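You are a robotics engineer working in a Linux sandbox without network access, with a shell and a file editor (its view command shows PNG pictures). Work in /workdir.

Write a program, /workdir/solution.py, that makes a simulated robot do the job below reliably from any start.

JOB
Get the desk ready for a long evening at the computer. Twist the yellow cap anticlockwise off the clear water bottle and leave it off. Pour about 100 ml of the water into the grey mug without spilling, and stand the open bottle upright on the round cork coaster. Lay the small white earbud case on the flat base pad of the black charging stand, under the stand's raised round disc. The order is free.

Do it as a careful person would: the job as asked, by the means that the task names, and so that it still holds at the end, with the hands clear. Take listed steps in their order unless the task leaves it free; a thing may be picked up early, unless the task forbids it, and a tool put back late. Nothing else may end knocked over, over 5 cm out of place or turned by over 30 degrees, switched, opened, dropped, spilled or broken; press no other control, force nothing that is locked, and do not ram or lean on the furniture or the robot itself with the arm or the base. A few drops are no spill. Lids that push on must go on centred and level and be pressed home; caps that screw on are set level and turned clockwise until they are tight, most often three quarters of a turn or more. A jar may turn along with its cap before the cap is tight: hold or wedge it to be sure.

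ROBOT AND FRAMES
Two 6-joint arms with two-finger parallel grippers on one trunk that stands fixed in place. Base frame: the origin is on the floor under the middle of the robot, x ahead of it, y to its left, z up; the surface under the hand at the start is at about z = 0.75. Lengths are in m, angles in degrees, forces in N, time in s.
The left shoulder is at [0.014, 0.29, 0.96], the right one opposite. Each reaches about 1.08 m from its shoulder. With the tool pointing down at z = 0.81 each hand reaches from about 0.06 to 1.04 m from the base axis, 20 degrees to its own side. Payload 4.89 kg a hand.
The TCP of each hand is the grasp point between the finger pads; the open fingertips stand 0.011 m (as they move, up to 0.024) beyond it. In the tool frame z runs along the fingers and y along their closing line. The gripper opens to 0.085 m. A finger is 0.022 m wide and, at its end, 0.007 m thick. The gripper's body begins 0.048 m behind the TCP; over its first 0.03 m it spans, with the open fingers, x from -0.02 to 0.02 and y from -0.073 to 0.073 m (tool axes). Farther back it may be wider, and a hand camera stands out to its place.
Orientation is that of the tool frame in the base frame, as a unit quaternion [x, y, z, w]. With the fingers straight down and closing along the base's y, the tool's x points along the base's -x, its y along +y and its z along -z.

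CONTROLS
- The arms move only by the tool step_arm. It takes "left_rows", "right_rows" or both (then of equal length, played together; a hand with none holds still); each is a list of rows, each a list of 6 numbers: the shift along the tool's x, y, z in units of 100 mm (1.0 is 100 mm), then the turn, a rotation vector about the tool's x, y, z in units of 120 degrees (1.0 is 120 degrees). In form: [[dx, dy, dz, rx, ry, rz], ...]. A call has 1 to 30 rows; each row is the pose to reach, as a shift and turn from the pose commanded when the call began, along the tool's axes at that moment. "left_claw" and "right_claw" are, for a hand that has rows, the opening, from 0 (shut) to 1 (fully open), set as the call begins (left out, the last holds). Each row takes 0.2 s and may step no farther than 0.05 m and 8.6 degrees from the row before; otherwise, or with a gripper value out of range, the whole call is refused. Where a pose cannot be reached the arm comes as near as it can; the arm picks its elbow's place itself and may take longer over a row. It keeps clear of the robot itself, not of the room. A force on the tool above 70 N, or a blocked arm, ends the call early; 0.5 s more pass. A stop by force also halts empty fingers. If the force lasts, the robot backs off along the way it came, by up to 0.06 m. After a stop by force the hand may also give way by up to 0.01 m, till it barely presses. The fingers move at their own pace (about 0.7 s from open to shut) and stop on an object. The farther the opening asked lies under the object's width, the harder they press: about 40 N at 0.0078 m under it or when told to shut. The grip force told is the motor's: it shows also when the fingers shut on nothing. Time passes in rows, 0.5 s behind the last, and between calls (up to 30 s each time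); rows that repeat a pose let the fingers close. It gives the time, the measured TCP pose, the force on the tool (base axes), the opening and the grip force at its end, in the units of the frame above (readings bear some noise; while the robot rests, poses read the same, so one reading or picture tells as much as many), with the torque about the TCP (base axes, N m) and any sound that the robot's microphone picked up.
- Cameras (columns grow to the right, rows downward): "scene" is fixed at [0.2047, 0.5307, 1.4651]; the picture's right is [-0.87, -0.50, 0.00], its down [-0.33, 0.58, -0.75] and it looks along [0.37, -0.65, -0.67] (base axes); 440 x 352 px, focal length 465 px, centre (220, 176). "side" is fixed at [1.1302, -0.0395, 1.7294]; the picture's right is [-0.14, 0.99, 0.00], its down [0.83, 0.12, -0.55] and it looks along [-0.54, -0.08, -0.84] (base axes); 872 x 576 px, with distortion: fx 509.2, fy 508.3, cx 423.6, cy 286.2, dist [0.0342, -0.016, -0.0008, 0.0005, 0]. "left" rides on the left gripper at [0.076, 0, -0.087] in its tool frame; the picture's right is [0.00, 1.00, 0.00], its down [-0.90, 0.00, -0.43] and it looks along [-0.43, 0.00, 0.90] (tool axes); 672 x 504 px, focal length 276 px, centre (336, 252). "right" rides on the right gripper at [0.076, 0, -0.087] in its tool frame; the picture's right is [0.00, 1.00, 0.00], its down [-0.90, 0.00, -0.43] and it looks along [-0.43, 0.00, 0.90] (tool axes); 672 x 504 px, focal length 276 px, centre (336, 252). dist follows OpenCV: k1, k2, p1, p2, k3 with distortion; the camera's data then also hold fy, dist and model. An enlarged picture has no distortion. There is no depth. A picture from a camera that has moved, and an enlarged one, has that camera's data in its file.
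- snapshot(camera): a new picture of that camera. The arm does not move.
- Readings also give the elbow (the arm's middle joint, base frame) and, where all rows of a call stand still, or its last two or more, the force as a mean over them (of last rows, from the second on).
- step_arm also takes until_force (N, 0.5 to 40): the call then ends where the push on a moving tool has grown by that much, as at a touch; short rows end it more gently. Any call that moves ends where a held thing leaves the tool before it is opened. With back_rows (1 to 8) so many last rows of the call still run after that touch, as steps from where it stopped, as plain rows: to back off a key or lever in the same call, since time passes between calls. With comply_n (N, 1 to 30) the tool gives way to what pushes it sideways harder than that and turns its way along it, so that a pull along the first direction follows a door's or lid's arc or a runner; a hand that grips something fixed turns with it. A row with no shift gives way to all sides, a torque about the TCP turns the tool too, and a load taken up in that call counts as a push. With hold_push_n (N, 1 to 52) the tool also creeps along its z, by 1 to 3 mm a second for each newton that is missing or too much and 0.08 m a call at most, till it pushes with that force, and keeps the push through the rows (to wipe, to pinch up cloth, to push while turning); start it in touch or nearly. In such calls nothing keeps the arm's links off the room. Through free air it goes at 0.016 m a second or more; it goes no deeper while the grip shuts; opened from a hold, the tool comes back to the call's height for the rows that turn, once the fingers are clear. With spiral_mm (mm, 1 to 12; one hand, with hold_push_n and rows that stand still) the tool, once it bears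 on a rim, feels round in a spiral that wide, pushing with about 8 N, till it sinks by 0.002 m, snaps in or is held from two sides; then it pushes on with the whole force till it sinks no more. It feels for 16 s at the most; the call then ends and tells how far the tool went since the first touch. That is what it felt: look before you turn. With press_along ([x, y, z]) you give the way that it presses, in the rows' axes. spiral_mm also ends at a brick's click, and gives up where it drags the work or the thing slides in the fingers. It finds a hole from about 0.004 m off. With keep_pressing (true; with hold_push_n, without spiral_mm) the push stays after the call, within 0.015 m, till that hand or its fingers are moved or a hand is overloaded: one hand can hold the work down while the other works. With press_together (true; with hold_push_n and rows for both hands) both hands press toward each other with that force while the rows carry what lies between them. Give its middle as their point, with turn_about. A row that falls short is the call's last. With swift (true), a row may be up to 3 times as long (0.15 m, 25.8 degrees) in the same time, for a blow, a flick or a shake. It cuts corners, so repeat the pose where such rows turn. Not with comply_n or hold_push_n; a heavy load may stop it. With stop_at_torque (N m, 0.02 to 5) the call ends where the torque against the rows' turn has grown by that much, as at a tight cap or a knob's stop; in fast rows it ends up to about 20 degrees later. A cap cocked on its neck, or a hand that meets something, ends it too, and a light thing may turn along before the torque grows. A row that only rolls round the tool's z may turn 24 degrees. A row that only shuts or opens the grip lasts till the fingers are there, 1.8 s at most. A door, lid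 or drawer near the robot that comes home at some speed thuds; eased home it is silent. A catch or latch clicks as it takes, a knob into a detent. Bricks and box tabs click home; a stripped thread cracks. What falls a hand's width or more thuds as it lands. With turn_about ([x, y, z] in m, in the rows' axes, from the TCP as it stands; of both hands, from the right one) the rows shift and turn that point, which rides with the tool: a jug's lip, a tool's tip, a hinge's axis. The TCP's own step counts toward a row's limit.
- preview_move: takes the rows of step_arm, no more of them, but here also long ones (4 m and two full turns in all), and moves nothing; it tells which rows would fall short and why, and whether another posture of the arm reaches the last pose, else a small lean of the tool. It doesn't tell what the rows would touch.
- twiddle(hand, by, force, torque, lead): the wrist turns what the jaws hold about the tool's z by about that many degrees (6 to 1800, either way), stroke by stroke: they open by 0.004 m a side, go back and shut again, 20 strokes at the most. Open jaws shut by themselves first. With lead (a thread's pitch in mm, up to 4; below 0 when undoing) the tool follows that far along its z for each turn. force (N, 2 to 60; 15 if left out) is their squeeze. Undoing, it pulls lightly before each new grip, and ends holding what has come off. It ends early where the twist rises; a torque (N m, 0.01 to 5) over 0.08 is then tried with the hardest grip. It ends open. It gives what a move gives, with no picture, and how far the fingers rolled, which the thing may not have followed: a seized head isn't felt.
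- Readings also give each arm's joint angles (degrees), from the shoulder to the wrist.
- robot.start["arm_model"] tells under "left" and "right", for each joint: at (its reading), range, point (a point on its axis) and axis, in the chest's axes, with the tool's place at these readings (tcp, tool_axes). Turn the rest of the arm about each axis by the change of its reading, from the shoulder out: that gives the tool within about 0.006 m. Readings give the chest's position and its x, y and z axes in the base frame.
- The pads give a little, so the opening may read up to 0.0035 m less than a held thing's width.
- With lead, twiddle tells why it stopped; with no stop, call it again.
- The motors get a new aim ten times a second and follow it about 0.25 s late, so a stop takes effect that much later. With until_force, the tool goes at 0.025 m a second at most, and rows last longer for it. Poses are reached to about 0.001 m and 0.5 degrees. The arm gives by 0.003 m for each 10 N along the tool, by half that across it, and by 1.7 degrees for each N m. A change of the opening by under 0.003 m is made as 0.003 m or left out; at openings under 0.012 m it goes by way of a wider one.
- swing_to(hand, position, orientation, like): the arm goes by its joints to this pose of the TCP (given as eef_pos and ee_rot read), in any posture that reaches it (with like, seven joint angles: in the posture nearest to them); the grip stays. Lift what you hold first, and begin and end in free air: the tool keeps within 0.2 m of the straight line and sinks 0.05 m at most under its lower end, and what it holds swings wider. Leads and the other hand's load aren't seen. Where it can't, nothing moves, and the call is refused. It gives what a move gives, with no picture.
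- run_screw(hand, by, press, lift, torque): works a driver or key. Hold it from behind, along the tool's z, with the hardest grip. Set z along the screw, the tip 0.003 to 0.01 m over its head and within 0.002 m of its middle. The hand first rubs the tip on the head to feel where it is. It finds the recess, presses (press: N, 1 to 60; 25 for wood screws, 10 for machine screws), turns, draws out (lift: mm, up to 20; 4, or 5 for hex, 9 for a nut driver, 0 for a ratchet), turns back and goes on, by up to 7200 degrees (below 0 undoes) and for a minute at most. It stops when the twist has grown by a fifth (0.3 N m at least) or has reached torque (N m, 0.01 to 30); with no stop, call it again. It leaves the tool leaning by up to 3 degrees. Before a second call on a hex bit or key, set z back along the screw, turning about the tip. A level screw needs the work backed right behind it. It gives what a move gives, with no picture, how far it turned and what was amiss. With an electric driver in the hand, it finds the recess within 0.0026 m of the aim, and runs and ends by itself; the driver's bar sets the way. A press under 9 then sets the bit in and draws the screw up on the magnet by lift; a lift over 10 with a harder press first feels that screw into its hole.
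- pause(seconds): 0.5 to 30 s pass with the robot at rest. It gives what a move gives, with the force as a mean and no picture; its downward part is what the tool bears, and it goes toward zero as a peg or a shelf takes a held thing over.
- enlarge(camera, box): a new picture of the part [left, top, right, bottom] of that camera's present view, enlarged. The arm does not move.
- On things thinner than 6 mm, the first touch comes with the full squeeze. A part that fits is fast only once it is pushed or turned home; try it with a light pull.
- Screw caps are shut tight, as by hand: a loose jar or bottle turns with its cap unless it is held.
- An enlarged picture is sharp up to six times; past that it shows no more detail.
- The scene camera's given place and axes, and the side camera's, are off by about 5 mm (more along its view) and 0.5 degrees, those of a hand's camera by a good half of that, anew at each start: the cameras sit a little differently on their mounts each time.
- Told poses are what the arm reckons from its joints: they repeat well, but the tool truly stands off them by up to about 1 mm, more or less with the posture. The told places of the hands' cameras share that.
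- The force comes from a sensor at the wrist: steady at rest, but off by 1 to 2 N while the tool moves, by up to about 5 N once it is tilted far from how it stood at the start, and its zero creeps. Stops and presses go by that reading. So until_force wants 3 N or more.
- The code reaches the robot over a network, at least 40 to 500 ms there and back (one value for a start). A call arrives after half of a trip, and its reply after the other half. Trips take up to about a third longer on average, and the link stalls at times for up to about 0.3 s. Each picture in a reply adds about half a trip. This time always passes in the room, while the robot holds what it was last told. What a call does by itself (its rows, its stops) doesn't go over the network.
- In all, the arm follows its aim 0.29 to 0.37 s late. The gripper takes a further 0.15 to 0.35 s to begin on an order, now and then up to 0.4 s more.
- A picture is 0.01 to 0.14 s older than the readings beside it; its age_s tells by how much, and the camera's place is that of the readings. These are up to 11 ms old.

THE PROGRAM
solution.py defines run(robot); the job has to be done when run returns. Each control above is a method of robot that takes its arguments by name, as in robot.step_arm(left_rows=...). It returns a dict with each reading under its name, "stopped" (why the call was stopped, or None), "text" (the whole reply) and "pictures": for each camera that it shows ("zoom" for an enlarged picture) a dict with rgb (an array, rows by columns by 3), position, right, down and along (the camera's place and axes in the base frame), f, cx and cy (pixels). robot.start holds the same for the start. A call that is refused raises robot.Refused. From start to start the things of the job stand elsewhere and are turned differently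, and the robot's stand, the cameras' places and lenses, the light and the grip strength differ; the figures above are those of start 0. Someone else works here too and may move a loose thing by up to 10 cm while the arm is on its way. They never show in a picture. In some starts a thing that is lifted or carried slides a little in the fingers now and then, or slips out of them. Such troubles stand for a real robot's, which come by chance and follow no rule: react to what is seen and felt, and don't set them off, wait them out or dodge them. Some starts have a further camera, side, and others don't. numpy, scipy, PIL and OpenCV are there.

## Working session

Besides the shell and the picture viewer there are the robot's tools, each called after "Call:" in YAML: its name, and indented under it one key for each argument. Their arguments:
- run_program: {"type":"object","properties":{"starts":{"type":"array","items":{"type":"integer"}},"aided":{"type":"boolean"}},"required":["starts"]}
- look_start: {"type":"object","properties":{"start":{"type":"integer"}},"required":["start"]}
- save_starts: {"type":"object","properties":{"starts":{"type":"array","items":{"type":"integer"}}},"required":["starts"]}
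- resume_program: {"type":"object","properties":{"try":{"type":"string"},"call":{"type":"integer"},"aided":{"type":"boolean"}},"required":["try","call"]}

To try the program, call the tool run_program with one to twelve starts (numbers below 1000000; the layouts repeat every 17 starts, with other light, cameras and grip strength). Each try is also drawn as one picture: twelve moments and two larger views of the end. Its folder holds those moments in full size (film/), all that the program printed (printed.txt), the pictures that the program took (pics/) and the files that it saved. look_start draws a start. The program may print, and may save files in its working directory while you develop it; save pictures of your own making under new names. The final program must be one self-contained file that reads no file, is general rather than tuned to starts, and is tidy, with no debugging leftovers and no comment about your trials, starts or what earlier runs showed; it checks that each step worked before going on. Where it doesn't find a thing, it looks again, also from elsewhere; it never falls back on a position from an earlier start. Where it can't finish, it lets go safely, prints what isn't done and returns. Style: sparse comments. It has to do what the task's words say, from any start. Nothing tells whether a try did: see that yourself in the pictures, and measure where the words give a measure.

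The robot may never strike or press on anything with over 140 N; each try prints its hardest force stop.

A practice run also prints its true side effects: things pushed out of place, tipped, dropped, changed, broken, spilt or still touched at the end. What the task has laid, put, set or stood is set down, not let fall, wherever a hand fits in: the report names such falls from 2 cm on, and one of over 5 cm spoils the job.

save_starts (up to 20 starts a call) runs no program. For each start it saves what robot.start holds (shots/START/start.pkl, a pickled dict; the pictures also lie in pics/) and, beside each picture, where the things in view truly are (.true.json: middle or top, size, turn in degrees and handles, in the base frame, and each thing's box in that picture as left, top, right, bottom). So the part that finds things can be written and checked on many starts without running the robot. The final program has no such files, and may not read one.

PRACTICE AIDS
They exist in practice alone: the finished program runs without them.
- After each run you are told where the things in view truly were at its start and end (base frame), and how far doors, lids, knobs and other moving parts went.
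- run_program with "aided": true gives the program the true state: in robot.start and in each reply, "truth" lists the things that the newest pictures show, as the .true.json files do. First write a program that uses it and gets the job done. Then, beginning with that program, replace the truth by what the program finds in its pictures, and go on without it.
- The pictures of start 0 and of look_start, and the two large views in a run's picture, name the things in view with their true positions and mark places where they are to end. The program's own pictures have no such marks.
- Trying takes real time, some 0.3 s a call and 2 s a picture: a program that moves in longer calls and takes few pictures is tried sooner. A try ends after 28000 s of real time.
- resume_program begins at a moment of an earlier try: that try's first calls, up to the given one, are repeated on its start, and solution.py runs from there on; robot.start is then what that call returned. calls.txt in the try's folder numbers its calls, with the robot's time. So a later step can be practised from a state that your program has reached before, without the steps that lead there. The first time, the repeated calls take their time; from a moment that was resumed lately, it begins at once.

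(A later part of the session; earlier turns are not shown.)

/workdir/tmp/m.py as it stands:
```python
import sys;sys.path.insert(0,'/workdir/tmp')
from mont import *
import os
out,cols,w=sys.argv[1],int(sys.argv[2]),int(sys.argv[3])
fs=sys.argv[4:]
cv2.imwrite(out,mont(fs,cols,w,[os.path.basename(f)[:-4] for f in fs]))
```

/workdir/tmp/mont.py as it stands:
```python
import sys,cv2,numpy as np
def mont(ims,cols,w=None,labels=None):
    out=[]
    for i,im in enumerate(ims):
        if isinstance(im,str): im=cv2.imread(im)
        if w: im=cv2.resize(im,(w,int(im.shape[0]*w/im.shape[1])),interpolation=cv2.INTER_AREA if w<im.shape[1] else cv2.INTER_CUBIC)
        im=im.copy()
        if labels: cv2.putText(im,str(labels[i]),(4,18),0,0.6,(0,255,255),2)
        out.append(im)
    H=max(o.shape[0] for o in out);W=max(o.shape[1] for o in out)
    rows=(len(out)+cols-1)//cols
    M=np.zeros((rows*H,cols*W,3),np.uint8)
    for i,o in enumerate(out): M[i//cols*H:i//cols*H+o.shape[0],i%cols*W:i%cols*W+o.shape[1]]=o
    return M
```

Call:
run_program:
  starts: [17,19,20,22,24,26,27,33,1000]
  aided: true

```text
start 17: the program ran to its end; ended at 28 s after 20 calls; force stops 0; side effects: none; picture: runs/008_start17/film.png
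truly, at the start (base frame, m): water bottle middle [0.492, -0.046, 0.856], turned -132.0 degrees; mug middle [0.587, -0.364, 0.797], turned 90.0 degrees; coaster top [0.504, 0.116, 0.756], turned 124.0 degrees; earbud case middle [0.627, -0.252, 0.758], turned -160.0 degrees; charging stand base pad top [0.947, -0.074, 0.767], turned -79.0 degrees; lid middle [0.492, -0.046, 0.96], turned -132.0 degrees; earbud case lid middle [0.627, -0.252, 0.771], turned to -0.0 degrees (shut 0.0, open 105.0); coaster middle [0.504, 0.116, 0.753], turned 124.0 degrees
truly, at the end (base frame, m): water bottle middle [0.492, -0.046, 0.856], turned -132.0 degrees; mug middle [0.587, -0.364, 0.797], turned 90.0 degrees; coaster top [0.504, 0.116, 0.756], turned 124.0 degrees; earbud case middle [0.627, -0.252, 0.758], turned -160.0 degrees; charging stand base pad top [0.947, -0.074, 0.767], turned -79.0 degrees; lid middle [0.492, -0.046, 0.96], turned -132.0 degrees; earbud case lid middle [0.627, -0.252, 0.771], turned to -0.0 degrees (shut 0.0, open 105.0)
truly, parts that move: earbud case lid turns from 0 (shut) to 105 (open) degrees: -0 at the start, -0 to -0 on the way, -0 at the end; phone charging disc turns from 0 (shut) to 73 (open) degrees: -0 at the start, -0 to -0 on the way, -0 at the end; control key slides from 0 (shut) to 4 (open) mm: -0 at the start, -0 to -0 on the way, -0 at the end; system key slides from 0 (shut) to 4 (open) mm: -0 at the start, -0 to -0 on the way, -0 at the end; shift key slides from 0 (shut) to 4 (open) mm: -0 at the start, -0 to -0 on the way, -0 at the end; alt key slides from 0 (shut) to 4 (open) mm: -0 at the start, -0 to -0 on the way, -0 at the end; caps lock key slides from 0 (shut) to 4 (open) mm: -0 at the start, -0 to -0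 on the way, -0 at the end; letter z key slides from 0 (shut) to 4 (open) mm: -0 at the start, -0 to -0 on the way, -0 at the end
  5.3 right [0.5799, -0.3195, 1.1799] F [0.1, -0.1, -0.3] None M [0.01, -0.01, 0.02] w 0.0851 g 0.0 [-3.7, 3.0, 0.0, 81.5, 84.5, 90.0, 16.4]
  7.6 right [0.7196, -0.1594, 1.1298] F [-0.5, -1.1, 0.1] None M [0.15, -0.05, 0.04] w 0.0851 g 0.0 [10.7, 17.9, 0.0, 78.1, 115.9, 90.2, 0.4]
  10.0 right [0.6001, 0.0793, 1.1805] F [0.0, 0.0, 0.1] None M [0.01, 0.0, -0.02] w 0.0851 g 0.2 [32.3, 35.9, 0.0, 36.7, 72.6, 90.2, -2.4]
  13.4 right [0.6612, -0.0999, 1.1799] F [0.0, 0.4, -0.1] None M [-0.06, -0.01, 0.0] w 0.0851 g 0.1 [16.7, 25.6, 0.0, 52.7, 78.3, 90.0, -103.6]
swing left [0.52 0.2  1.15] [  6. -18. 125.  17. -81.   0.]
REFUSED it found no way there; nothing moved

start 19: the program ran to its end; ended at 35 s after 20 calls; force stops 0; side effects: none; picture: runs/008_start19/film.png
truly, at the start (base frame, m): water bottle middle [0.52, 0.12, 0.856], turned 42.0 degrees; mug middle [0.633, -0.21, 0.797], turned -53.0 degrees; coaster top [0.549, 0.378, 0.756], turned 168.0 degrees; earbud case middle [0.597, -0.05, 0.758], turned -33.0 degrees; charging stand base pad top [0.997, 0.026, 0.767], turned -79.0 degrees; lid middle [0.52, 0.12, 0.96], turned 42.0 degrees; earbud case lid middle [0.597, -0.05, 0.771], turned to -0.0 degrees (shut 0.0, open 105.0); coaster middle [0.549, 0.378, 0.753], turned 168.0 degrees
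truly, at the end (base frame, m): water bottle middle [0.52, 0.12, 0.856], turned 42.0 degrees; mug middle [0.633, -0.21, 0.797], turned -53.0 degrees; coaster top [0.549, 0.378, 0.756], turned 168.0 degrees; earbud case middle [0.597, -0.05, 0.758], turned -33.0 degrees; charging stand base pad top [0.997, 0.026, 0.767], turned -79.0 degrees; lid middle [0.52, 0.12, 0.96], turned 42.0 degrees; coaster middle [0.549, 0.378, 0.753], turned 168.0 degrees
truly, parts that move: earbud case lid turns from 0 (shut) to 105 (open) degrees: -0 at the start, -0 to -0 on the way, -0 at the end; alt key slides from 0 (shut) to 4 (open) mm: -0 at the start, -0 to -0 on the way, -0 at the end; system key slides from 0 (shut) to 4 (open) mm: -0 at the start, -0 to -0 on the way, -0 at the end; space bar slides from 0 (shut) to 4 (open) mm: -0 at the start, -0 to -0 on the way, -0 at the end; control key slides from 0 (shut) to 4 (open) mm: -0 at the start, -0 to -0 on the way, -0 at the end; letter x key slides from 0 (shut) to 4 (open) mm: -0 at the start, -0 to -0 on the way, -0 at the end; letter c key slides from 0 (shut) to 4 (open) mm: -0 at the start, -0 to -0 on the way, -0 at the end; letter z key slides from 0 (shut) to 4 (open) mm: -0 at the start, -0 to -0 on the way, -0 at the end
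  5.0 right [0.5798, -0.3209, 1.1803] F [0.3, 0.7, 0.9] None M [-0.11, 0.06, -0.01] w 0.0853 g 0.0 [-4.0, 2.9, 0.0, 81.6, 84.5, 89.7, 16.0]
  7.6 right [0.7198, -0.1594, 1.1283] F [-0.1, -0.4, -0.3] None M [0.07, -0.02, 0.01] w 0.0853 g 0.0 [10.9, 18.1, 0.0, 78.0, 115.8, 90.5, 0.6]
  10.5 right [0.5999, 0.0806, 1.1802] F [0.2, -0.1, -0.1] None M [0.0, 0.03, 0.0] w 0.0853 g 0.1 [32.4, 36.2, 0.0, 36.1, 72.2, 90.2, -2.6]
  14.3 right [0.6599, -0.1007, 1.179] F [0.3, -0.2, 0.4] None M [0.02, 0.05, 0.01] w 0.0853 g 0.2 [16.5, 25.3, 0.0, 53.4, 78.8, 89.6, -103.3]
swing left [0.52 0.2  1.15] [  6. -18. 125.  17. -81.   0.]
  35.0 left [0.5196, 0.1997, 1.15] F [-2.0, -3.3, 0.2] None M [0.01, 0.07, 0.47] w 0.0853 g 0.0 [6.0, -18.4, 0.0, 125.1, 16.5, -81.1, 0.0]

start 20: the program ran to its end; ended at 33 s after 20 calls; force stops 0; side effects: none; picture: runs/008_start20/film.png
truly, at the start (base frame, m): water bottle middle [0.47, 0.054, 0.856], turned 143.0 degrees; mug middle [0.57, -0.126, 0.797], turned -38.0 degrees; coaster top [0.494, 0.166, 0.756], turned 87.0 degrees; earbud case middle [0.795, -0.076, 0.758], turned 112.0 degrees; charging stand base pad top [0.947, -0.024, 0.767], turned -79.0 degrees; lid middle [0.47, 0.054, 0.96], turned 143.0 degrees; yellow pencil middle [0.742, 0.448, 0.828], turned -86.0 degrees; blue pencil middle [0.729, 0.449, 0.819], turned -86.0 degrees; coaster middle [0.494, 0.166, 0.753], turned 87.0 degrees; pen pot middle [0.728, 0.435, 0.799], turned -90.0 degrees; blue phone middle [0.722, 0.155, 0.754], turned 11.0 degrees; desk lamp middle [0.646, 0.542, 0.955], turned 85.0 degrees; red usb stick middle [0.715, -0.326, 0.754], turned 45.0 degrees; pen middle [0.683, -0.1, 0.755], turned -88.0 degrees;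 space bar middle [0.804, -0.267, 0.776], slid to -0.0 (shut 0.0, open 0.004); alt key middle [0.807, -0.195, 0.776], slid to -0.0 (shut 0.0, open 0.004)
truly, at the end (base frame, m): water bottle middle [0.47, 0.054, 0.856], turned 143.0 degrees; mug middle [0.57, -0.126, 0.797], turned -38.0 degrees; coaster top [0.494, 0.166, 0.756], turned 87.0 degrees; earbud case middle [0.795, -0.076, 0.758], turned 112.0 degrees; charging stand base pad top [0.947, -0.024, 0.767], turned -79.0 degrees; lid middle [0.47, 0.054, 0.96], turned 143.0 degrees; coaster middle [0.494, 0.166, 0.753], turned 87.0 degrees; blue phone middle [0.722, 0.155, 0.754], turned 11.0 degrees
truly, parts that move: space bar slides from 0 (shut) to 4 (open) mm: -0 at the start, -0 to -0 on the way, -0 at the end; alt key slides from 0 (shut) to 4 (open) mm: -0 at the start, -0 to -0 on the way, -0 at the end; system key slides from 0 (shut) to 4 (open) mm: -0 at the start, -0 to -0 on the way, -0 at the end; second alt key slides from 0 (shut) to 4 (open) mm: -0 at the start, -0 to -0 on the way, -0 at the end; letter v key slides from 0 (shut) to 4 (open) mm: -0 at the start, -0 to -0 on the way, -0 at the end; letter b key slides from 0 (shut) to 4 (open) mm: -0 at the start, -0 to -0 on the way, -0 at the end; letter c key slides from 0 (shut) to 4 (open) mm: -0 at the start, -0 to -0 on the way, -0 at the end; letter n key slides from 0 (shut) to 4 (open) mm: -0 at the start, -0 to -0 on the way, -0 at the end
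  5.9 right [0.5801, -0.3198, 1.1801] F [-1.2, 0.4, 1.0] None M [-0.06, -0.17, 0.01] w 0.0853 g 0.1 [-3.8, 3.0, 0.0, 81.5, 84.6, 90.0, 16.2]
  8.3 right [0.7196, -0.1595, 1.1295] F [-0.9, 0.0, 0.2] None M [-0.03, -0.13, -0.02] w 0.0853 g 0.0 [10.8, 17.9, 0.0, 78.1, 115.8, 90.3, 0.6]
  10.8 right [0.6001, 0.0791, 1.1807] F [-0.5, 0.1, 0.1] None M [-0.02, -0.08, 0.01] w 0.0853 g 0.0 [32.2, 35.7, 0.0, 36.9, 72.9, 89.8, -2.9]
  14.4 right [0.6598, -0.0995, 1.1806] F [-1.5, -0.1, 1.0] None M [0.01, -0.2, 0.02] w 0.0853 g 0.1 [16.8, 25.4, 0.0, 53.0, 78.5, 90.1, -103.0]
swing left [0.52 0.2  1.15] [  6. -18. 125.  17. -81.   0.]
  32.8 left [0.5203, 0.2001, 1.15] F [-1.7, -1.2, 3.1] None M [0.2, 0.34, 0.32] w 0.0853 g 0.0 [5.7, -18.4, 0.0, 125.1, 16.5, -80.8, 0.1]

start 22: the program ran to its end; ended at 32 s after 20 calls; force stops 0; side effects: none; picture: runs/008_start22/film.png
truly, at the start (base frame, m): water bottle middle [0.617, -0.069, 0.856], turned -75.0 degrees; mug middle [0.469, -0.073, 0.797], turned 91.0 degrees; coaster top [0.521, 0.285, 0.756], turned 75.0 degrees; earbud case middle [0.802, -0.079, 0.758], turned 150.0 degrees; charging stand base pad top [0.947, -0.074, 0.767], turned -79.0 degrees; lid middle [0.617, -0.069, 0.96], turned -75.0 degrees; desk lamp middle [0.646, 0.492, 0.955], turned 85.0 degrees; yellow pencil middle [0.742, 0.398, 0.828], turned -86.0 degrees; blue pencil middle [0.729, 0.399, 0.819], turned -86.0 degrees; pen pot middle [0.728, 0.385, 0.799], turned -90.0 degrees; desk lamp plug middle [0.735, 0.576, 0.9], turned -11.0 degrees; coaster middle [0.521, 0.285, 0.753], turned 75.0 degrees; desk lamp switch middle [0.586, 0.54, 0.772], slid to -0.0 (shut 0.0, open 0.002)
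truly, at the end (base frame, m): water bottle middle [0.617, -0.069, 0.856], turned -75.0 degrees; mug middle [0.469, -0.073, 0.797], turned 91.0 degrees; coaster top [0.521, 0.285, 0.756], turned 75.0 degrees; earbud case middle [0.802, -0.079, 0.758], turned 150.0 degrees; charging stand base pad top [0.947, -0.074, 0.767], turned -79.0 degrees; lid middle [0.617, -0.069, 0.96], turned -75.0 degrees; coaster middle [0.521, 0.285, 0.753], turned 75.0 degrees; desk lamp middle [0.646, 0.492, 0.955], turned 85.0 degrees; yellow pencil middle [0.742, 0.398, 0.828], turned -86.0 degrees; blue pencil middle [0.729, 0.399, 0.819], turned -86.0 degrees
truly, parts that move: desk lamp switch slides from 0 (shut) to 2 (open) mm: -0 at the start, -0 to -0 on the way, -0 at the end; phone charging disc turns from 0 (shut) to 73 (open) degrees: -0 at the start, -0 to -0 on the way, -0 at the end; control key slides from 0 (shut) to 4 (open) mm: -0 at the start, -0 to -0 on the way, -0 at the end; system key slides from 0 (shut) to 4 (open) mm: -0 at the start, -0 to -0 on the way, -0 at the end; shift key slides from 0 (shut) to 4 (open) mm: -0 at the start, -0 to -0 on the way, -0 at the end; alt key slides from 0 (shut) to 4 (open) mm: -0 at the start, -0 to -0 on the way, -0 at the end; earbud case lid turns from 0 (shut) to 105 (open) degrees: -0 at the start, -0 to -0 on the way, -0 at the end; letter z key slides from 0 (shut) to 4 (open) mm: -0 at the start, -0 to -0 on the way, -0 at the end
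  5.3 right [0.5804, -0.3204, 1.1797] F [-0.7, 0.1, -0.3] None M [-0.04, -0.11, 0.0] w 0.0853 g 0.1 [-3.9, 3.1, 0.0, 81.4, 84.3, 89.8, 16.0]
  7.8 right [0.7193, -0.1595, 1.1294] F [-0.6, 0.6, 0.4] None M [-0.09, -0.1, -0.01] w 0.0853 g 0.0 [10.8, 17.9, 0.0, 78.1, 115.8, 90.5, 0.5]
  10.3 right [0.6003, 0.08, 1.1792] F [-0.1, -0.4, -0.1] None M [0.05, -0.04, 0.01] w 0.0853 g 0.1 [32.3, 35.6, 0.0, 37.3, 73.3, 90.1, -2.4]
  13.8 right [0.661, -0.1, 1.1804] F [-0.6, 0.3, 0.3] None M [-0.04, -0.1, 0.01] w 0.0853 g 0.0 [16.7, 25.7, 0.0, 52.6, 78.1, 90.0, -103.5]
swing left [0.52 0.2  1.15] [  6. -18. 125.  17. -81.   0.]
  32.1 left [0.5199, 0.1996, 1.1499] F [-1.2, -0.8, 3.2] None M [0.03, 0.45, 0.03] w 0.0853 g 0.1 [5.8, -18.4, 0.0, 125.1, 16.6, -80.8, 0.1]

start 24: the program ran to its end; ended at 30 s after 20 calls; force stops 0; side effects: none; picture: runs/008_start24/film.png
truly, at the start (base frame, m): water bottle middle [0.487, 0.171, 0.856], turned 1.0 degrees; mug middle [0.509, 0.033, 0.797], turned 116.0 degrees; coaster top [0.593, 0.262, 0.756], turned -87.0 degrees; earbud case middle [0.525, -0.1, 0.758], turned -11.0 degrees; charging stand base pad top [0.947, -0.024, 0.767], turned -79.0 degrees; lid middle [0.487, 0.171, 0.96], turned 1.0 degrees; earbud case lid middle [0.525, -0.1, 0.771], turned to -0.0 degrees (shut 0.0, open 105.0); desk lamp middle [0.646, 0.542, 0.955], turned 85.0 degrees
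truly, at the end (base frame, m): water bottle middle [0.487, 0.171, 0.856], turned 1.0 degrees; mug middle [0.509, 0.033, 0.797], turned 116.0 degrees; coaster top [0.593, 0.262, 0.756], turned -87.0 degrees; earbud case middle [0.525, -0.1, 0.758], turned -11.0 degrees; charging stand base pad top [0.947, -0.024, 0.767], turned -79.0 degrees; lid middle [0.487, 0.171, 0.96], turned 1.0 degrees; coaster middle [0.593, 0.262, 0.753], turned -87.0 degrees; blue phone middle [0.722, 0.155, 0.754], turned 11.0 degrees
truly, parts that move: earbud case lid turns from 0 (shut) to 105 (open) degrees: -0 at the start, -0 to -0 on the way, -0 at the end; system key slides from 0 (shut) to 4 (open) mm: -0 at the start, -0 to -0 on the way, -0 at the end; control key slides from 0 (shut) to 4 (open) mm: -0 at the start, -0 to -0 on the way, -0 at the end; alt key slides from 0 (shut) to 4 (open) mm: -0 at the start, -0 to -0 on the way, -0 at the end; shift key slides from 0 (shut) to 4 (open) mm: -0 at the start, -0 to -0 on the way, -0 at the end; letter z key slides from 0 (shut) to 4 (open) mm: -0 at the start, -0 to -0 on the way, -0 at the end; letter x key slides from 0 (shut) to 4 (open) mm: -0 at the start, -0 to -0 on the way, -0 at the end; letter c key slides from 0 (shut) to 4 (open) mm: -0 at the start, -0 to -0 on the way, -0 at the end
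  5.0 right [0.5804, -0.3203, 1.1798] F [-0.2, 0.2, 0.1] None M [-0.01, -0.03, -0.01] w 0.0853 g 0.0 [-4.0, 2.9, 0.0, 81.6, 84.6, 89.7, 15.8]
  6.9 right [0.7197, -0.1603, 1.1288] F [-0.4, 0.2, 0.5] None M [0.0, -0.05, -0.05] w 0.0853 g 0.2 [10.9, 18.0, 0.0, 78.1, 115.8, 90.8, 0.7]
  9.1 right [0.6007, 0.0802, 1.1813] F [-0.1, 0.2, -0.1] None M [-0.02, -0.02, 0.0] w 0.0853 g 0.1 [32.2, 35.9, 0.0, 36.4, 72.5, 89.7, -2.6]
  12.3 right [0.6602, -0.1009, 1.18] F [-0.1, 0.4, 0.2] None M [-0.06, 0.01, -0.01] w 0.0853 g 0.1 [16.7, 25.5, 0.0, 52.9, 78.3, 90.3, -103.3]
swing left [0.52 0.2  1.15] [  6. -18. 125.  17. -81.   0.]
  29.9 left [0.5197, 0.2001, 1.1501] F [0.5, 0.5, 0.0] None M [0.03, 0.17, -0.06] w 0.0853 g 0.1 [5.7, -18.5, 0.0, 125.3, 16.7, -80.6, 0.0]

start 26: the program ran to its end; ended at 36 s after 20 calls; force stops 0; side effects: none; picture: runs/008_start26/film.png
truly, at the start (base frame, m): water bottle middle [0.584, -0.065, 0.856], turned 50.0 degrees; mug middle [0.533, -0.165, 0.797], turned -177.0 degrees; coaster top [0.508, 0.133, 0.756], turned 52.0 degrees; earbud case middle [0.535, -0.285, 0.758], turned 151.0 degrees; charging stand base pad top [0.947, -0.074, 0.767], turned -79.0 degrees; lid middle [0.584, -0.065, 0.96], turned 50.0 degrees; earbud case lid middle [0.535, -0.285, 0.771], turned to -0.0 degrees (shut 0.0, open 105.0); red usb stick middle [0.715, -0.376, 0.754], turned 45.0 degrees; space bar middle [0.804, -0.317, 0.776], slid to -0.0 (shut 0.0, open 0.004); second alt key middle [0.801, -0.388, 0.776], slid to -0.0 (shut 0.0, open 0.004); pen middle [0.683, -0.15, 0.755], turned -88.0 degrees; alt key middle [0.807, -0.245, 0.776], slid to -0.0 (shut 0.0, open 0.004); letter b key middle [0.823, -0.315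, 0.776], slid to -0.0 (shut 0.0, open 0.004); letter n key middle [0.822, -0.334, 0.776], slid to -0.0 (shut 0.0, open 0.004); function key middle [0.8, -0.412, 0.776], slid to -0.0 (shut 0.0, open 0.004); letter v key middle [0.824, -0.296, 0.776], slid to -0.0 (shut 0.0, open 0.004)
truly, at the end (base frame, m): water bottle middle [0.584, -0.065, 0.856], turned 50.0 degrees; mug middle [0.533, -0.165, 0.797], turned -177.0 degrees; coaster top [0.508, 0.133, 0.756], turned 52.0 degrees; earbud case middle [0.535, -0.285, 0.758], turned 151.0 degrees; charging stand base pad top [0.947, -0.074, 0.767], turned -79.0 degrees; lid middle [0.584, -0.065, 0.96], turned 50.0 degrees; coaster middle [0.508, 0.133, 0.753], turned 52.0 degrees; desk lamp middle [0.646, 0.492, 0.955], turned 85.0 degrees; earbud case lid middle [0.535, -0.285, 0.771], turned to -0.0 degrees (shut 0.0, open 105.0); yellow pencil middle [0.742, 0.398, 0.828], turned -86.0 degrees; blue pencil middle [0.729, 0.399, 0.819], turned -86.0 degrees
truly, parts that move: earbud case lid turns from 0 (shut) to 105 (open) degrees: -0 at the start, -0 to -0 on the way, -0 at the end; space bar slides from 0 (shut) to 4 (open) mm: -0 at the start, -0 to -0 on the way, -0 at the end; second alt key slides from 0 (shut) to 4 (open) mm: -0 at the start, -0 to -0 on the way, -0 at the end; alt key slides from 0 (shut) to 4 (open) mm: -0 at the start, -0 to -0 on the way, -0 at the end; letter b key slides from 0 (shut) to 4 (open) mm: -0 at the start, -0 to -0 on the way, -0 at the end; letter n key slides from 0 (shut) to 4 (open) mm: -0 at the start, -0 to -0 on the way, -0 at the end; function key slides from 0 (shut) to 4 (open) mm: -0 at the start, -0 to -0 on the way, -0 at the end; letter v key slides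 from 0 (shut) to 4 (open) mm: -0 at the start, -0 to -0 on the way, -0 at the end
  5.8 right [0.5793, -0.3207, 1.1797] F [-1.0, -0.1, 0.1] None M [0.02, -0.14, -0.02] w 0.0851 g 0.1 [-3.9, 2.8, 0.0, 81.8, 84.8, 89.9, 16.0]
  8.5 right [0.7206, -0.1591, 1.1295] F [-1.1, 0.3, 1.0] None M [-0.05, -0.11, -0.02] w 0.0851 g 0.0 [10.8, 18.2, 0.0, 77.6, 115.4, 90.3, 0.7]
  11.4 right [0.5994, 0.0802, 1.1804] F [0.5, -0.2, 0.6] None M [0.02, 0.06, 0.0] w 0.0851 g 0.0 [32.3, 35.7, 0.0, 36.9, 72.9, 90.0, -2.6]
  15.2 right [0.6609, -0.1005, 1.1803] F [-0.3, 0.1, 1.2] None M [-0.02, -0.03, -0.02] w 0.0851 g 0.1 [16.5, 25.4, 0.0, 53.0, 78.6, 89.7, -103.5]
swing left [0.52 0.2  1.15] [  6. -18. 125.  17. -81.   0.]
  35.4 left [0.5201, 0.1999, 1.1499] F [1.6, 6.0, 1.6] None M [0.18, 0.21, -0.82] w 0.0851 g 0.0 [5.5, -18.5, 0.0, 125.3, 16.9, -80.1, 0.1]

start 27: the program ran to its end; ended at 35 s after 20 calls; force stops 0; side effects: none; picture: runs/008_start27/film.png
truly, at the start (base frame, m): water bottle middle [0.62, 0.202, 0.856], turned -35.0 degrees; mug middle [0.59, -0.459, 0.797], turned -10.0 degrees; coaster top [0.536, 0.055, 0.756], turned -99.0 degrees; earbud case middle [0.582, -0.249, 0.758], turned -97.0 degrees; charging stand base pad top [0.997, -0.074, 0.767], turned -79.0 degrees; lid middle [0.62, 0.202, 0.96], turned -35.0 degrees; desk lamp middle [0.696, 0.492, 0.955], turned 85.0 degrees; earbud case lid middle [0.582, -0.249, 0.771], turned to -0.0 degrees (shut 0.0, open 105.0); yellow pencil middle [0.792, 0.398, 0.828], turned -86.0 degrees; blue pencil middle [0.779, 0.398, 0.819], turned -86.0 degrees; pen pot middle [0.778, 0.385, 0.799], turned -90.0 degrees
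truly, at the end (base frame, m): water bottle middle [0.62, 0.202, 0.856], turned -35.0 degrees; mug middle [0.59, -0.459, 0.797], turned -10.0 degrees; coaster top [0.536, 0.055, 0.756], turned -99.0 degrees; earbud case middle [0.582, -0.249, 0.758], turned -97.0 degrees; charging stand base pad top [0.997, -0.074, 0.767], turned -79.0 degrees; lid middle [0.62, 0.202, 0.96], turned -35.0 degrees; coaster middle [0.536, 0.055, 0.753], turned -99.0 degrees; earbud case lid middle [0.582, -0.249, 0.771], turned to -0.0 degrees (shut 0.0, open 105.0); desk lamp middle [0.696, 0.492, 0.955], turned 85.0 degrees
truly, parts that move: earbud case lid turns from 0 (shut) to 105 (open) degrees: -0 at the start, -0 to -0 on the way, -0 at the end; long watch strap turns from -20 (shut) to 75 (open) degrees: 0.8 at the start, 0.8 to 0.8 on the way, 0.8 at the end; control key slides from 0 (shut) to 4 (open) mm: -0 at the start, -0 to -0 on the way, -0 at the end; system key slides from 0 (shut) to 4 (open) mm: -0 at the start, -0 to -0 on the way, -0 at the end; phone charging disc turns from 0 (shut) to 73 (open) degrees: -0 at the start, -0 to -0 on the way, -0 at the end; alt key slides from 0 (shut) to 4 (open) mm: -0 at the start, -0 to -0 on the way, -0 at the end; shift key slides from 0 (shut) to 4 (open) mm: -0 at the start, -0 to -0 on the way, -0 at the end; letter z key slides from 0 (shut) to 4 (open) mm: -0 at the start, -0 to -0 on the way, -0 at the end
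  5.5 right [0.5802, -0.3205, 1.1799] F [-0.2, 0.0, -0.2] None M [0.01, 0.01, -0.02] w 0.0851 g 0.1 [-3.8, 3.1, 0.0, 81.4, 84.3, 90.1, 16.3]
  7.9 right [0.7198, -0.1585, 1.1304] F [-0.2, -0.5, 0.7] None M [0.04, 0.06, 0.03] w 0.0851 g 0.1 [10.8, 17.9, 0.0, 78.1, 115.9, 90.4, 0.7]
  10.8 right [0.5996, 0.0795, 1.1807] F [0.1, -0.5, -0.2] None M [0.06, 0.05, 0.01] w 0.0851 g 0.1 [32.2, 35.7, 0.0, 36.9, 72.8, 89.8, -2.9]
  14.4 right [0.6605, -0.1002, 1.1805] F [-0.1, 0.2, -0.1] None M [-0.06, 0.0, -0.01] w 0.0851 g 0.0 [16.6, 25.4, 0.0, 53.1, 78.6, 89.9, -103.4]
swing left [0.52 0.2  1.15] [  6. -18. 125.  17. -81.   0.]
  35.1 left [0.5195, 0.2001, 1.1501] F [-2.9, 1.8, 0.3] None M [-0.14, 0.16, -0.19] w 0.0851 g 0.1 [5.9, -18.5, 0.0, 125.2, 16.6, -81.0, 0.1]

start 33: the program ran to its end; ended at 33 s after 20 calls; force stops 0; side effects: none; picture: runs/008_start33/film.png
truly, at the start (base frame, m): water bottle middle [0.618, -0.068, 0.856], turned -165.0 degrees; mug middle [0.577, -0.279, 0.797], turned 87.0 degrees; coaster top [0.543, 0.131, 0.756], turned -131.0 degrees; earbud case middle [0.85, -0.123, 0.758], turned 40.0 degrees; charging stand base pad top [0.997, -0.074, 0.767], turned -79.0 degrees; lid middle [0.618, -0.068, 0.96], turned -165.0 degrees; coaster middle [0.543, 0.131, 0.753], turned -131.0 degrees; pen middle [0.733, -0.15, 0.755], turned -88.0 degrees; red usb stick middle [0.765, -0.376, 0.754], turned 45.0 degrees; long watch strap middle [0.777, -0.15, 0.752], turned to 0.8 degrees (shut -20.0, open 75.0); alt key middle [0.857, -0.245, 0.776], slid to -0.0 (shut 0.0, open 0.004); space bar middle [0.854, -0.317, 0.776], slid to -0.0 (shut 0.0, open 0.004); system key middle [0.858, -0.222, 0.776], slid to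 -0.0 (shut 0.0, open 0.004); control key middle [0.859, -0.198, 0.776], slid to -0.0 (shut 0.0, open 0.004); smart watch middle [0.775, -0.085, 0.755], turned 2.0 degrees; letter c key middle [0.874, -0.277, 0.776], slid to -0.0 (shut 0.0, open 0.004)
truly, at the end (base frame, m): water bottle middle [0.618, -0.068, 0.856], turned -165.0 degrees; mug middle [0.577, -0.279, 0.797], turned 87.0 degrees; coaster top [0.543, 0.131, 0.756], turned -131.0 degrees; earbud case middle [0.85, -0.123, 0.758], turned 40.0 degrees; charging stand base pad top [0.997, -0.074, 0.767], turned -79.0 degrees; lid middle [0.618, -0.068, 0.96], turned -165.0 degrees; coaster middle [0.543, 0.131, 0.753], turned -131.0 degrees; desk lamp middle [0.696, 0.492, 0.955], turned 85.0 degrees
truly, parts that move: long watch strap turns from -20 (shut) to 75 (open) degrees: 0.8 at the start, 0.8 to 0.8 on the way, 0.8 at the end; alt key slides from 0 (shut) to 4 (open) mm: -0 at the start, -0 to -0 on the way, -0 at the end; space bar slides from 0 (shut) to 4 (open) mm: -0 at the start, -0 to -0 on the way, -0 at the end; system key slides from 0 (shut) to 4 (open) mm: -0 at the start, -0 to -0 on the way, -0 at the end; control key slides from 0 (shut) to 4 (open) mm: -0 at the start, -0 to -0 on the way, -0 at the end; letter c key slides from 0 (shut) to 4 (open) mm: -0 at the start, -0 to -0 on the way, -0 at the end; letter x key slides from 0 (shut) to 4 (open) mm: -0 at the start, -0 to -0 on the way, -0 at the end; earbud case lid turns from 0 (shut) to 105 (open) degrees: -0 at the start, -0 to -0 on the way, -0 at the end
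  5.7 right [0.5799, -0.3198, 1.18] F [0.3, 0.0, -0.9] None M [-0.01, 0.05, -0.01] w 0.085 g 0.1 [-3.7, 3.0, 0.0, 81.4, 84.3, 90.0, 16.2]
  8.0 right [0.7201, -0.1595, 1.1302] F [0.4, -0.2, 0.6] None M [0.04, 0.06, 0.0] w 0.085 g 0.2 [10.7, 17.8, 0.0, 78.3, 116.2, 90.3, 0.8]
  10.6 right [0.5992, 0.0791, 1.1803] F [0.3, 0.5, -0.2] None M [-0.06, 0.03, -0.02] w 0.085 g 0.1 [32.3, 35.7, 0.0, 36.9, 72.7, 90.1, -2.7]
  14.1 right [0.6609, -0.1, 1.1794] F [-0.1, 0.6, 0.0] None M [-0.08, -0.01, 0.0] w 0.085 g 0.1 [16.6, 25.6, 0.0, 52.9, 78.4, 89.8, -103.6]
swing left [0.52 0.2  1.15] [  6. -18. 125.  17. -81.   0.]
  33.1 left [0.5196, 0.1997, 1.1498] F [-6.0, 5.0, 0.7] None M [0.19, 0.11, -0.52] w 0.085 g 0.2 [5.8, -18.5, 0.0, 125.2, 16.6, -80.8, 0.2]

start 1000: the program ran to its end; ended at 31 s after 20 calls; force stops 0; side effects: none; picture: runs/008_start1000/film.png
truly, at the start (base frame, m): water bottle middle [0.61, 0.027, 0.856], turned -115.0 degrees; mug middle [0.453, -0.263, 0.797], turned 98.0 degrees; coaster top [0.485, 0.192, 0.756], turned 154.0 degrees; earbud case middle [0.614, -0.415, 0.758], turned 166.0 degrees; charging stand base pad top [0.947, -0.074, 0.767], turned -79.0 degrees; lid middle [0.61, 0.027, 0.96], turned -115.0 degrees; coaster middle [0.485, 0.192, 0.753], turned 154.0 degrees; blue phone middle [0.722, 0.105, 0.754], turned 11.0 degrees; earbud case lid middle [0.614, -0.415, 0.771], turned to -0.0 degrees (shut 0.0, open 105.0); yellow pencil middle [0.742, 0.398, 0.828], turned -86.0 degrees; blue pencil middle [0.729, 0.399, 0.819], turned -86.0 degrees
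truly, at the end (base frame, m): water bottle middle [0.61, 0.027, 0.856], turned -115.0 degrees; mug middle [0.453, -0.263, 0.797], turned 98.0 degrees; coaster top [0.485, 0.192, 0.756], turned 154.0 degrees; earbud case middle [0.614, -0.415, 0.758], turned 166.0 degrees; charging stand base pad top [0.947, -0.074, 0.767], turned -79.0 degrees; lid middle [0.61, 0.027, 0.96], turned -115.0 degrees; coaster middle [0.485, 0.192, 0.753], turned 154.0 degrees; desk lamp middle [0.646, 0.492, 0.955], turned 85.0 degrees; yellow pencil middle [0.742, 0.398, 0.828], turned -86.0 degrees; blue pencil middle [0.729, 0.399, 0.819], turned -86.0 degrees; earbud case lid middle [0.614, -0.415, 0.771], turned to -0.0 degrees (shut 0.0, open 105.0)
truly, parts that move: earbud case lid turns from 0 (shut) to 105 (open) degrees: -0 at the start, -0 to -0 on the way, -0 at the end; phone charging disc turns from 0 (shut) to 73 (open) degrees: -0 at the start, -0 to -0 on the way, -0 at the end; control key slides from 0 (shut) to 4 (open) mm: -0 at the start, -0 to -0 on the way, -0 at the end; system key slides from 0 (shut) to 4 (open) mm: -0 at the start, -0 to -0 on the way, -0 at the end; shift key slides from 0 (shut) to 4 (open) mm: -0 at the start, -0 to -0 on the way, -0 at the end; alt key slides from 0 (shut) to 4 (open) mm: -0 at the start, -0 to -0 on the way, -0 at the end; letter z key slides from 0 (shut) to 4 (open) mm: -0 at the start, -0 to -0 on the way, -0 at the end; caps lock key slides from 0 (shut) to 4 (open) mm: -0 at the start, -0 to -0 on the way, -0 at the end
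  5.4 right [0.5798, -0.32, 1.1797] F [-0.6, -0.9, -0.2] None M [0.12, -0.09, -0.01] w 0.0852 g 0.0 [-3.8, 3.0, 0.0, 81.6, 84.5, 90.1, 16.2]
  7.5 right [0.7205, -0.1598, 1.1313] F [-0.1, -0.8, 0.4] None M [0.12, 0.01, 0.0] w 0.0852 g 0.0 [10.7, 17.9, 0.0, 77.9, 115.7, 90.2, 0.7]
  9.7 right [0.5987, 0.0794, 1.1799] F [0.3, -0.5, 0.4] None M [0.07, 0.03, -0.01] w 0.0852 g 0.0 [32.4, 35.6, 0.0, 37.2, 73.0, 90.2, -2.7]
  12.9 right [0.6605, -0.1, 1.1793] F [-0.2, -0.3, -0.2] None M [0.05, -0.03, -0.01] w 0.0852 g 0.2 [16.6, 25.5, 0.0, 53.1, 78.5, 89.6, -103.2]
swing left [0.52 0.2  1.15] [  6. -18. 125.  17. -81.   0.]
  30.9 left [0.5195, 0.2002, 1.15] F [-1.7, 0.4, -2.3] None M [-0.09, -0.37, -0.06] w 0.0852 g 0.0 [5.8, -18.5, 0.0, 125.3, 16.9, -80.8, -0.1]
```

```bash
cd /workdir; R=runs/008_start20; ls $R $R/pics | tr '\n' ' '; python3 tmp/m.py tmp/a.png 3 660 $(ls $R/pics/*.png | grep -v -E "000_|side|scene")
```

```text
runs/008_start20: calls.txt film film.png pics printed.txt solution.py truth.json  runs/008_start20/pics: 000_left.json 000_left.png 000_right.json 000_right.png 000_scene.json 000_scene.png 000_side.json 000_side.png 005_right.json 005_right.png 007_right.json 007_right.png 009_right.json 009_right.png 012_right.json 012_right.png 015_zoom.json 015_zoom.png 017_zoom.json 017_zoom.png 019_zoom.json 019_zoom.png 022_zoom.json 022_zoom.png 
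```

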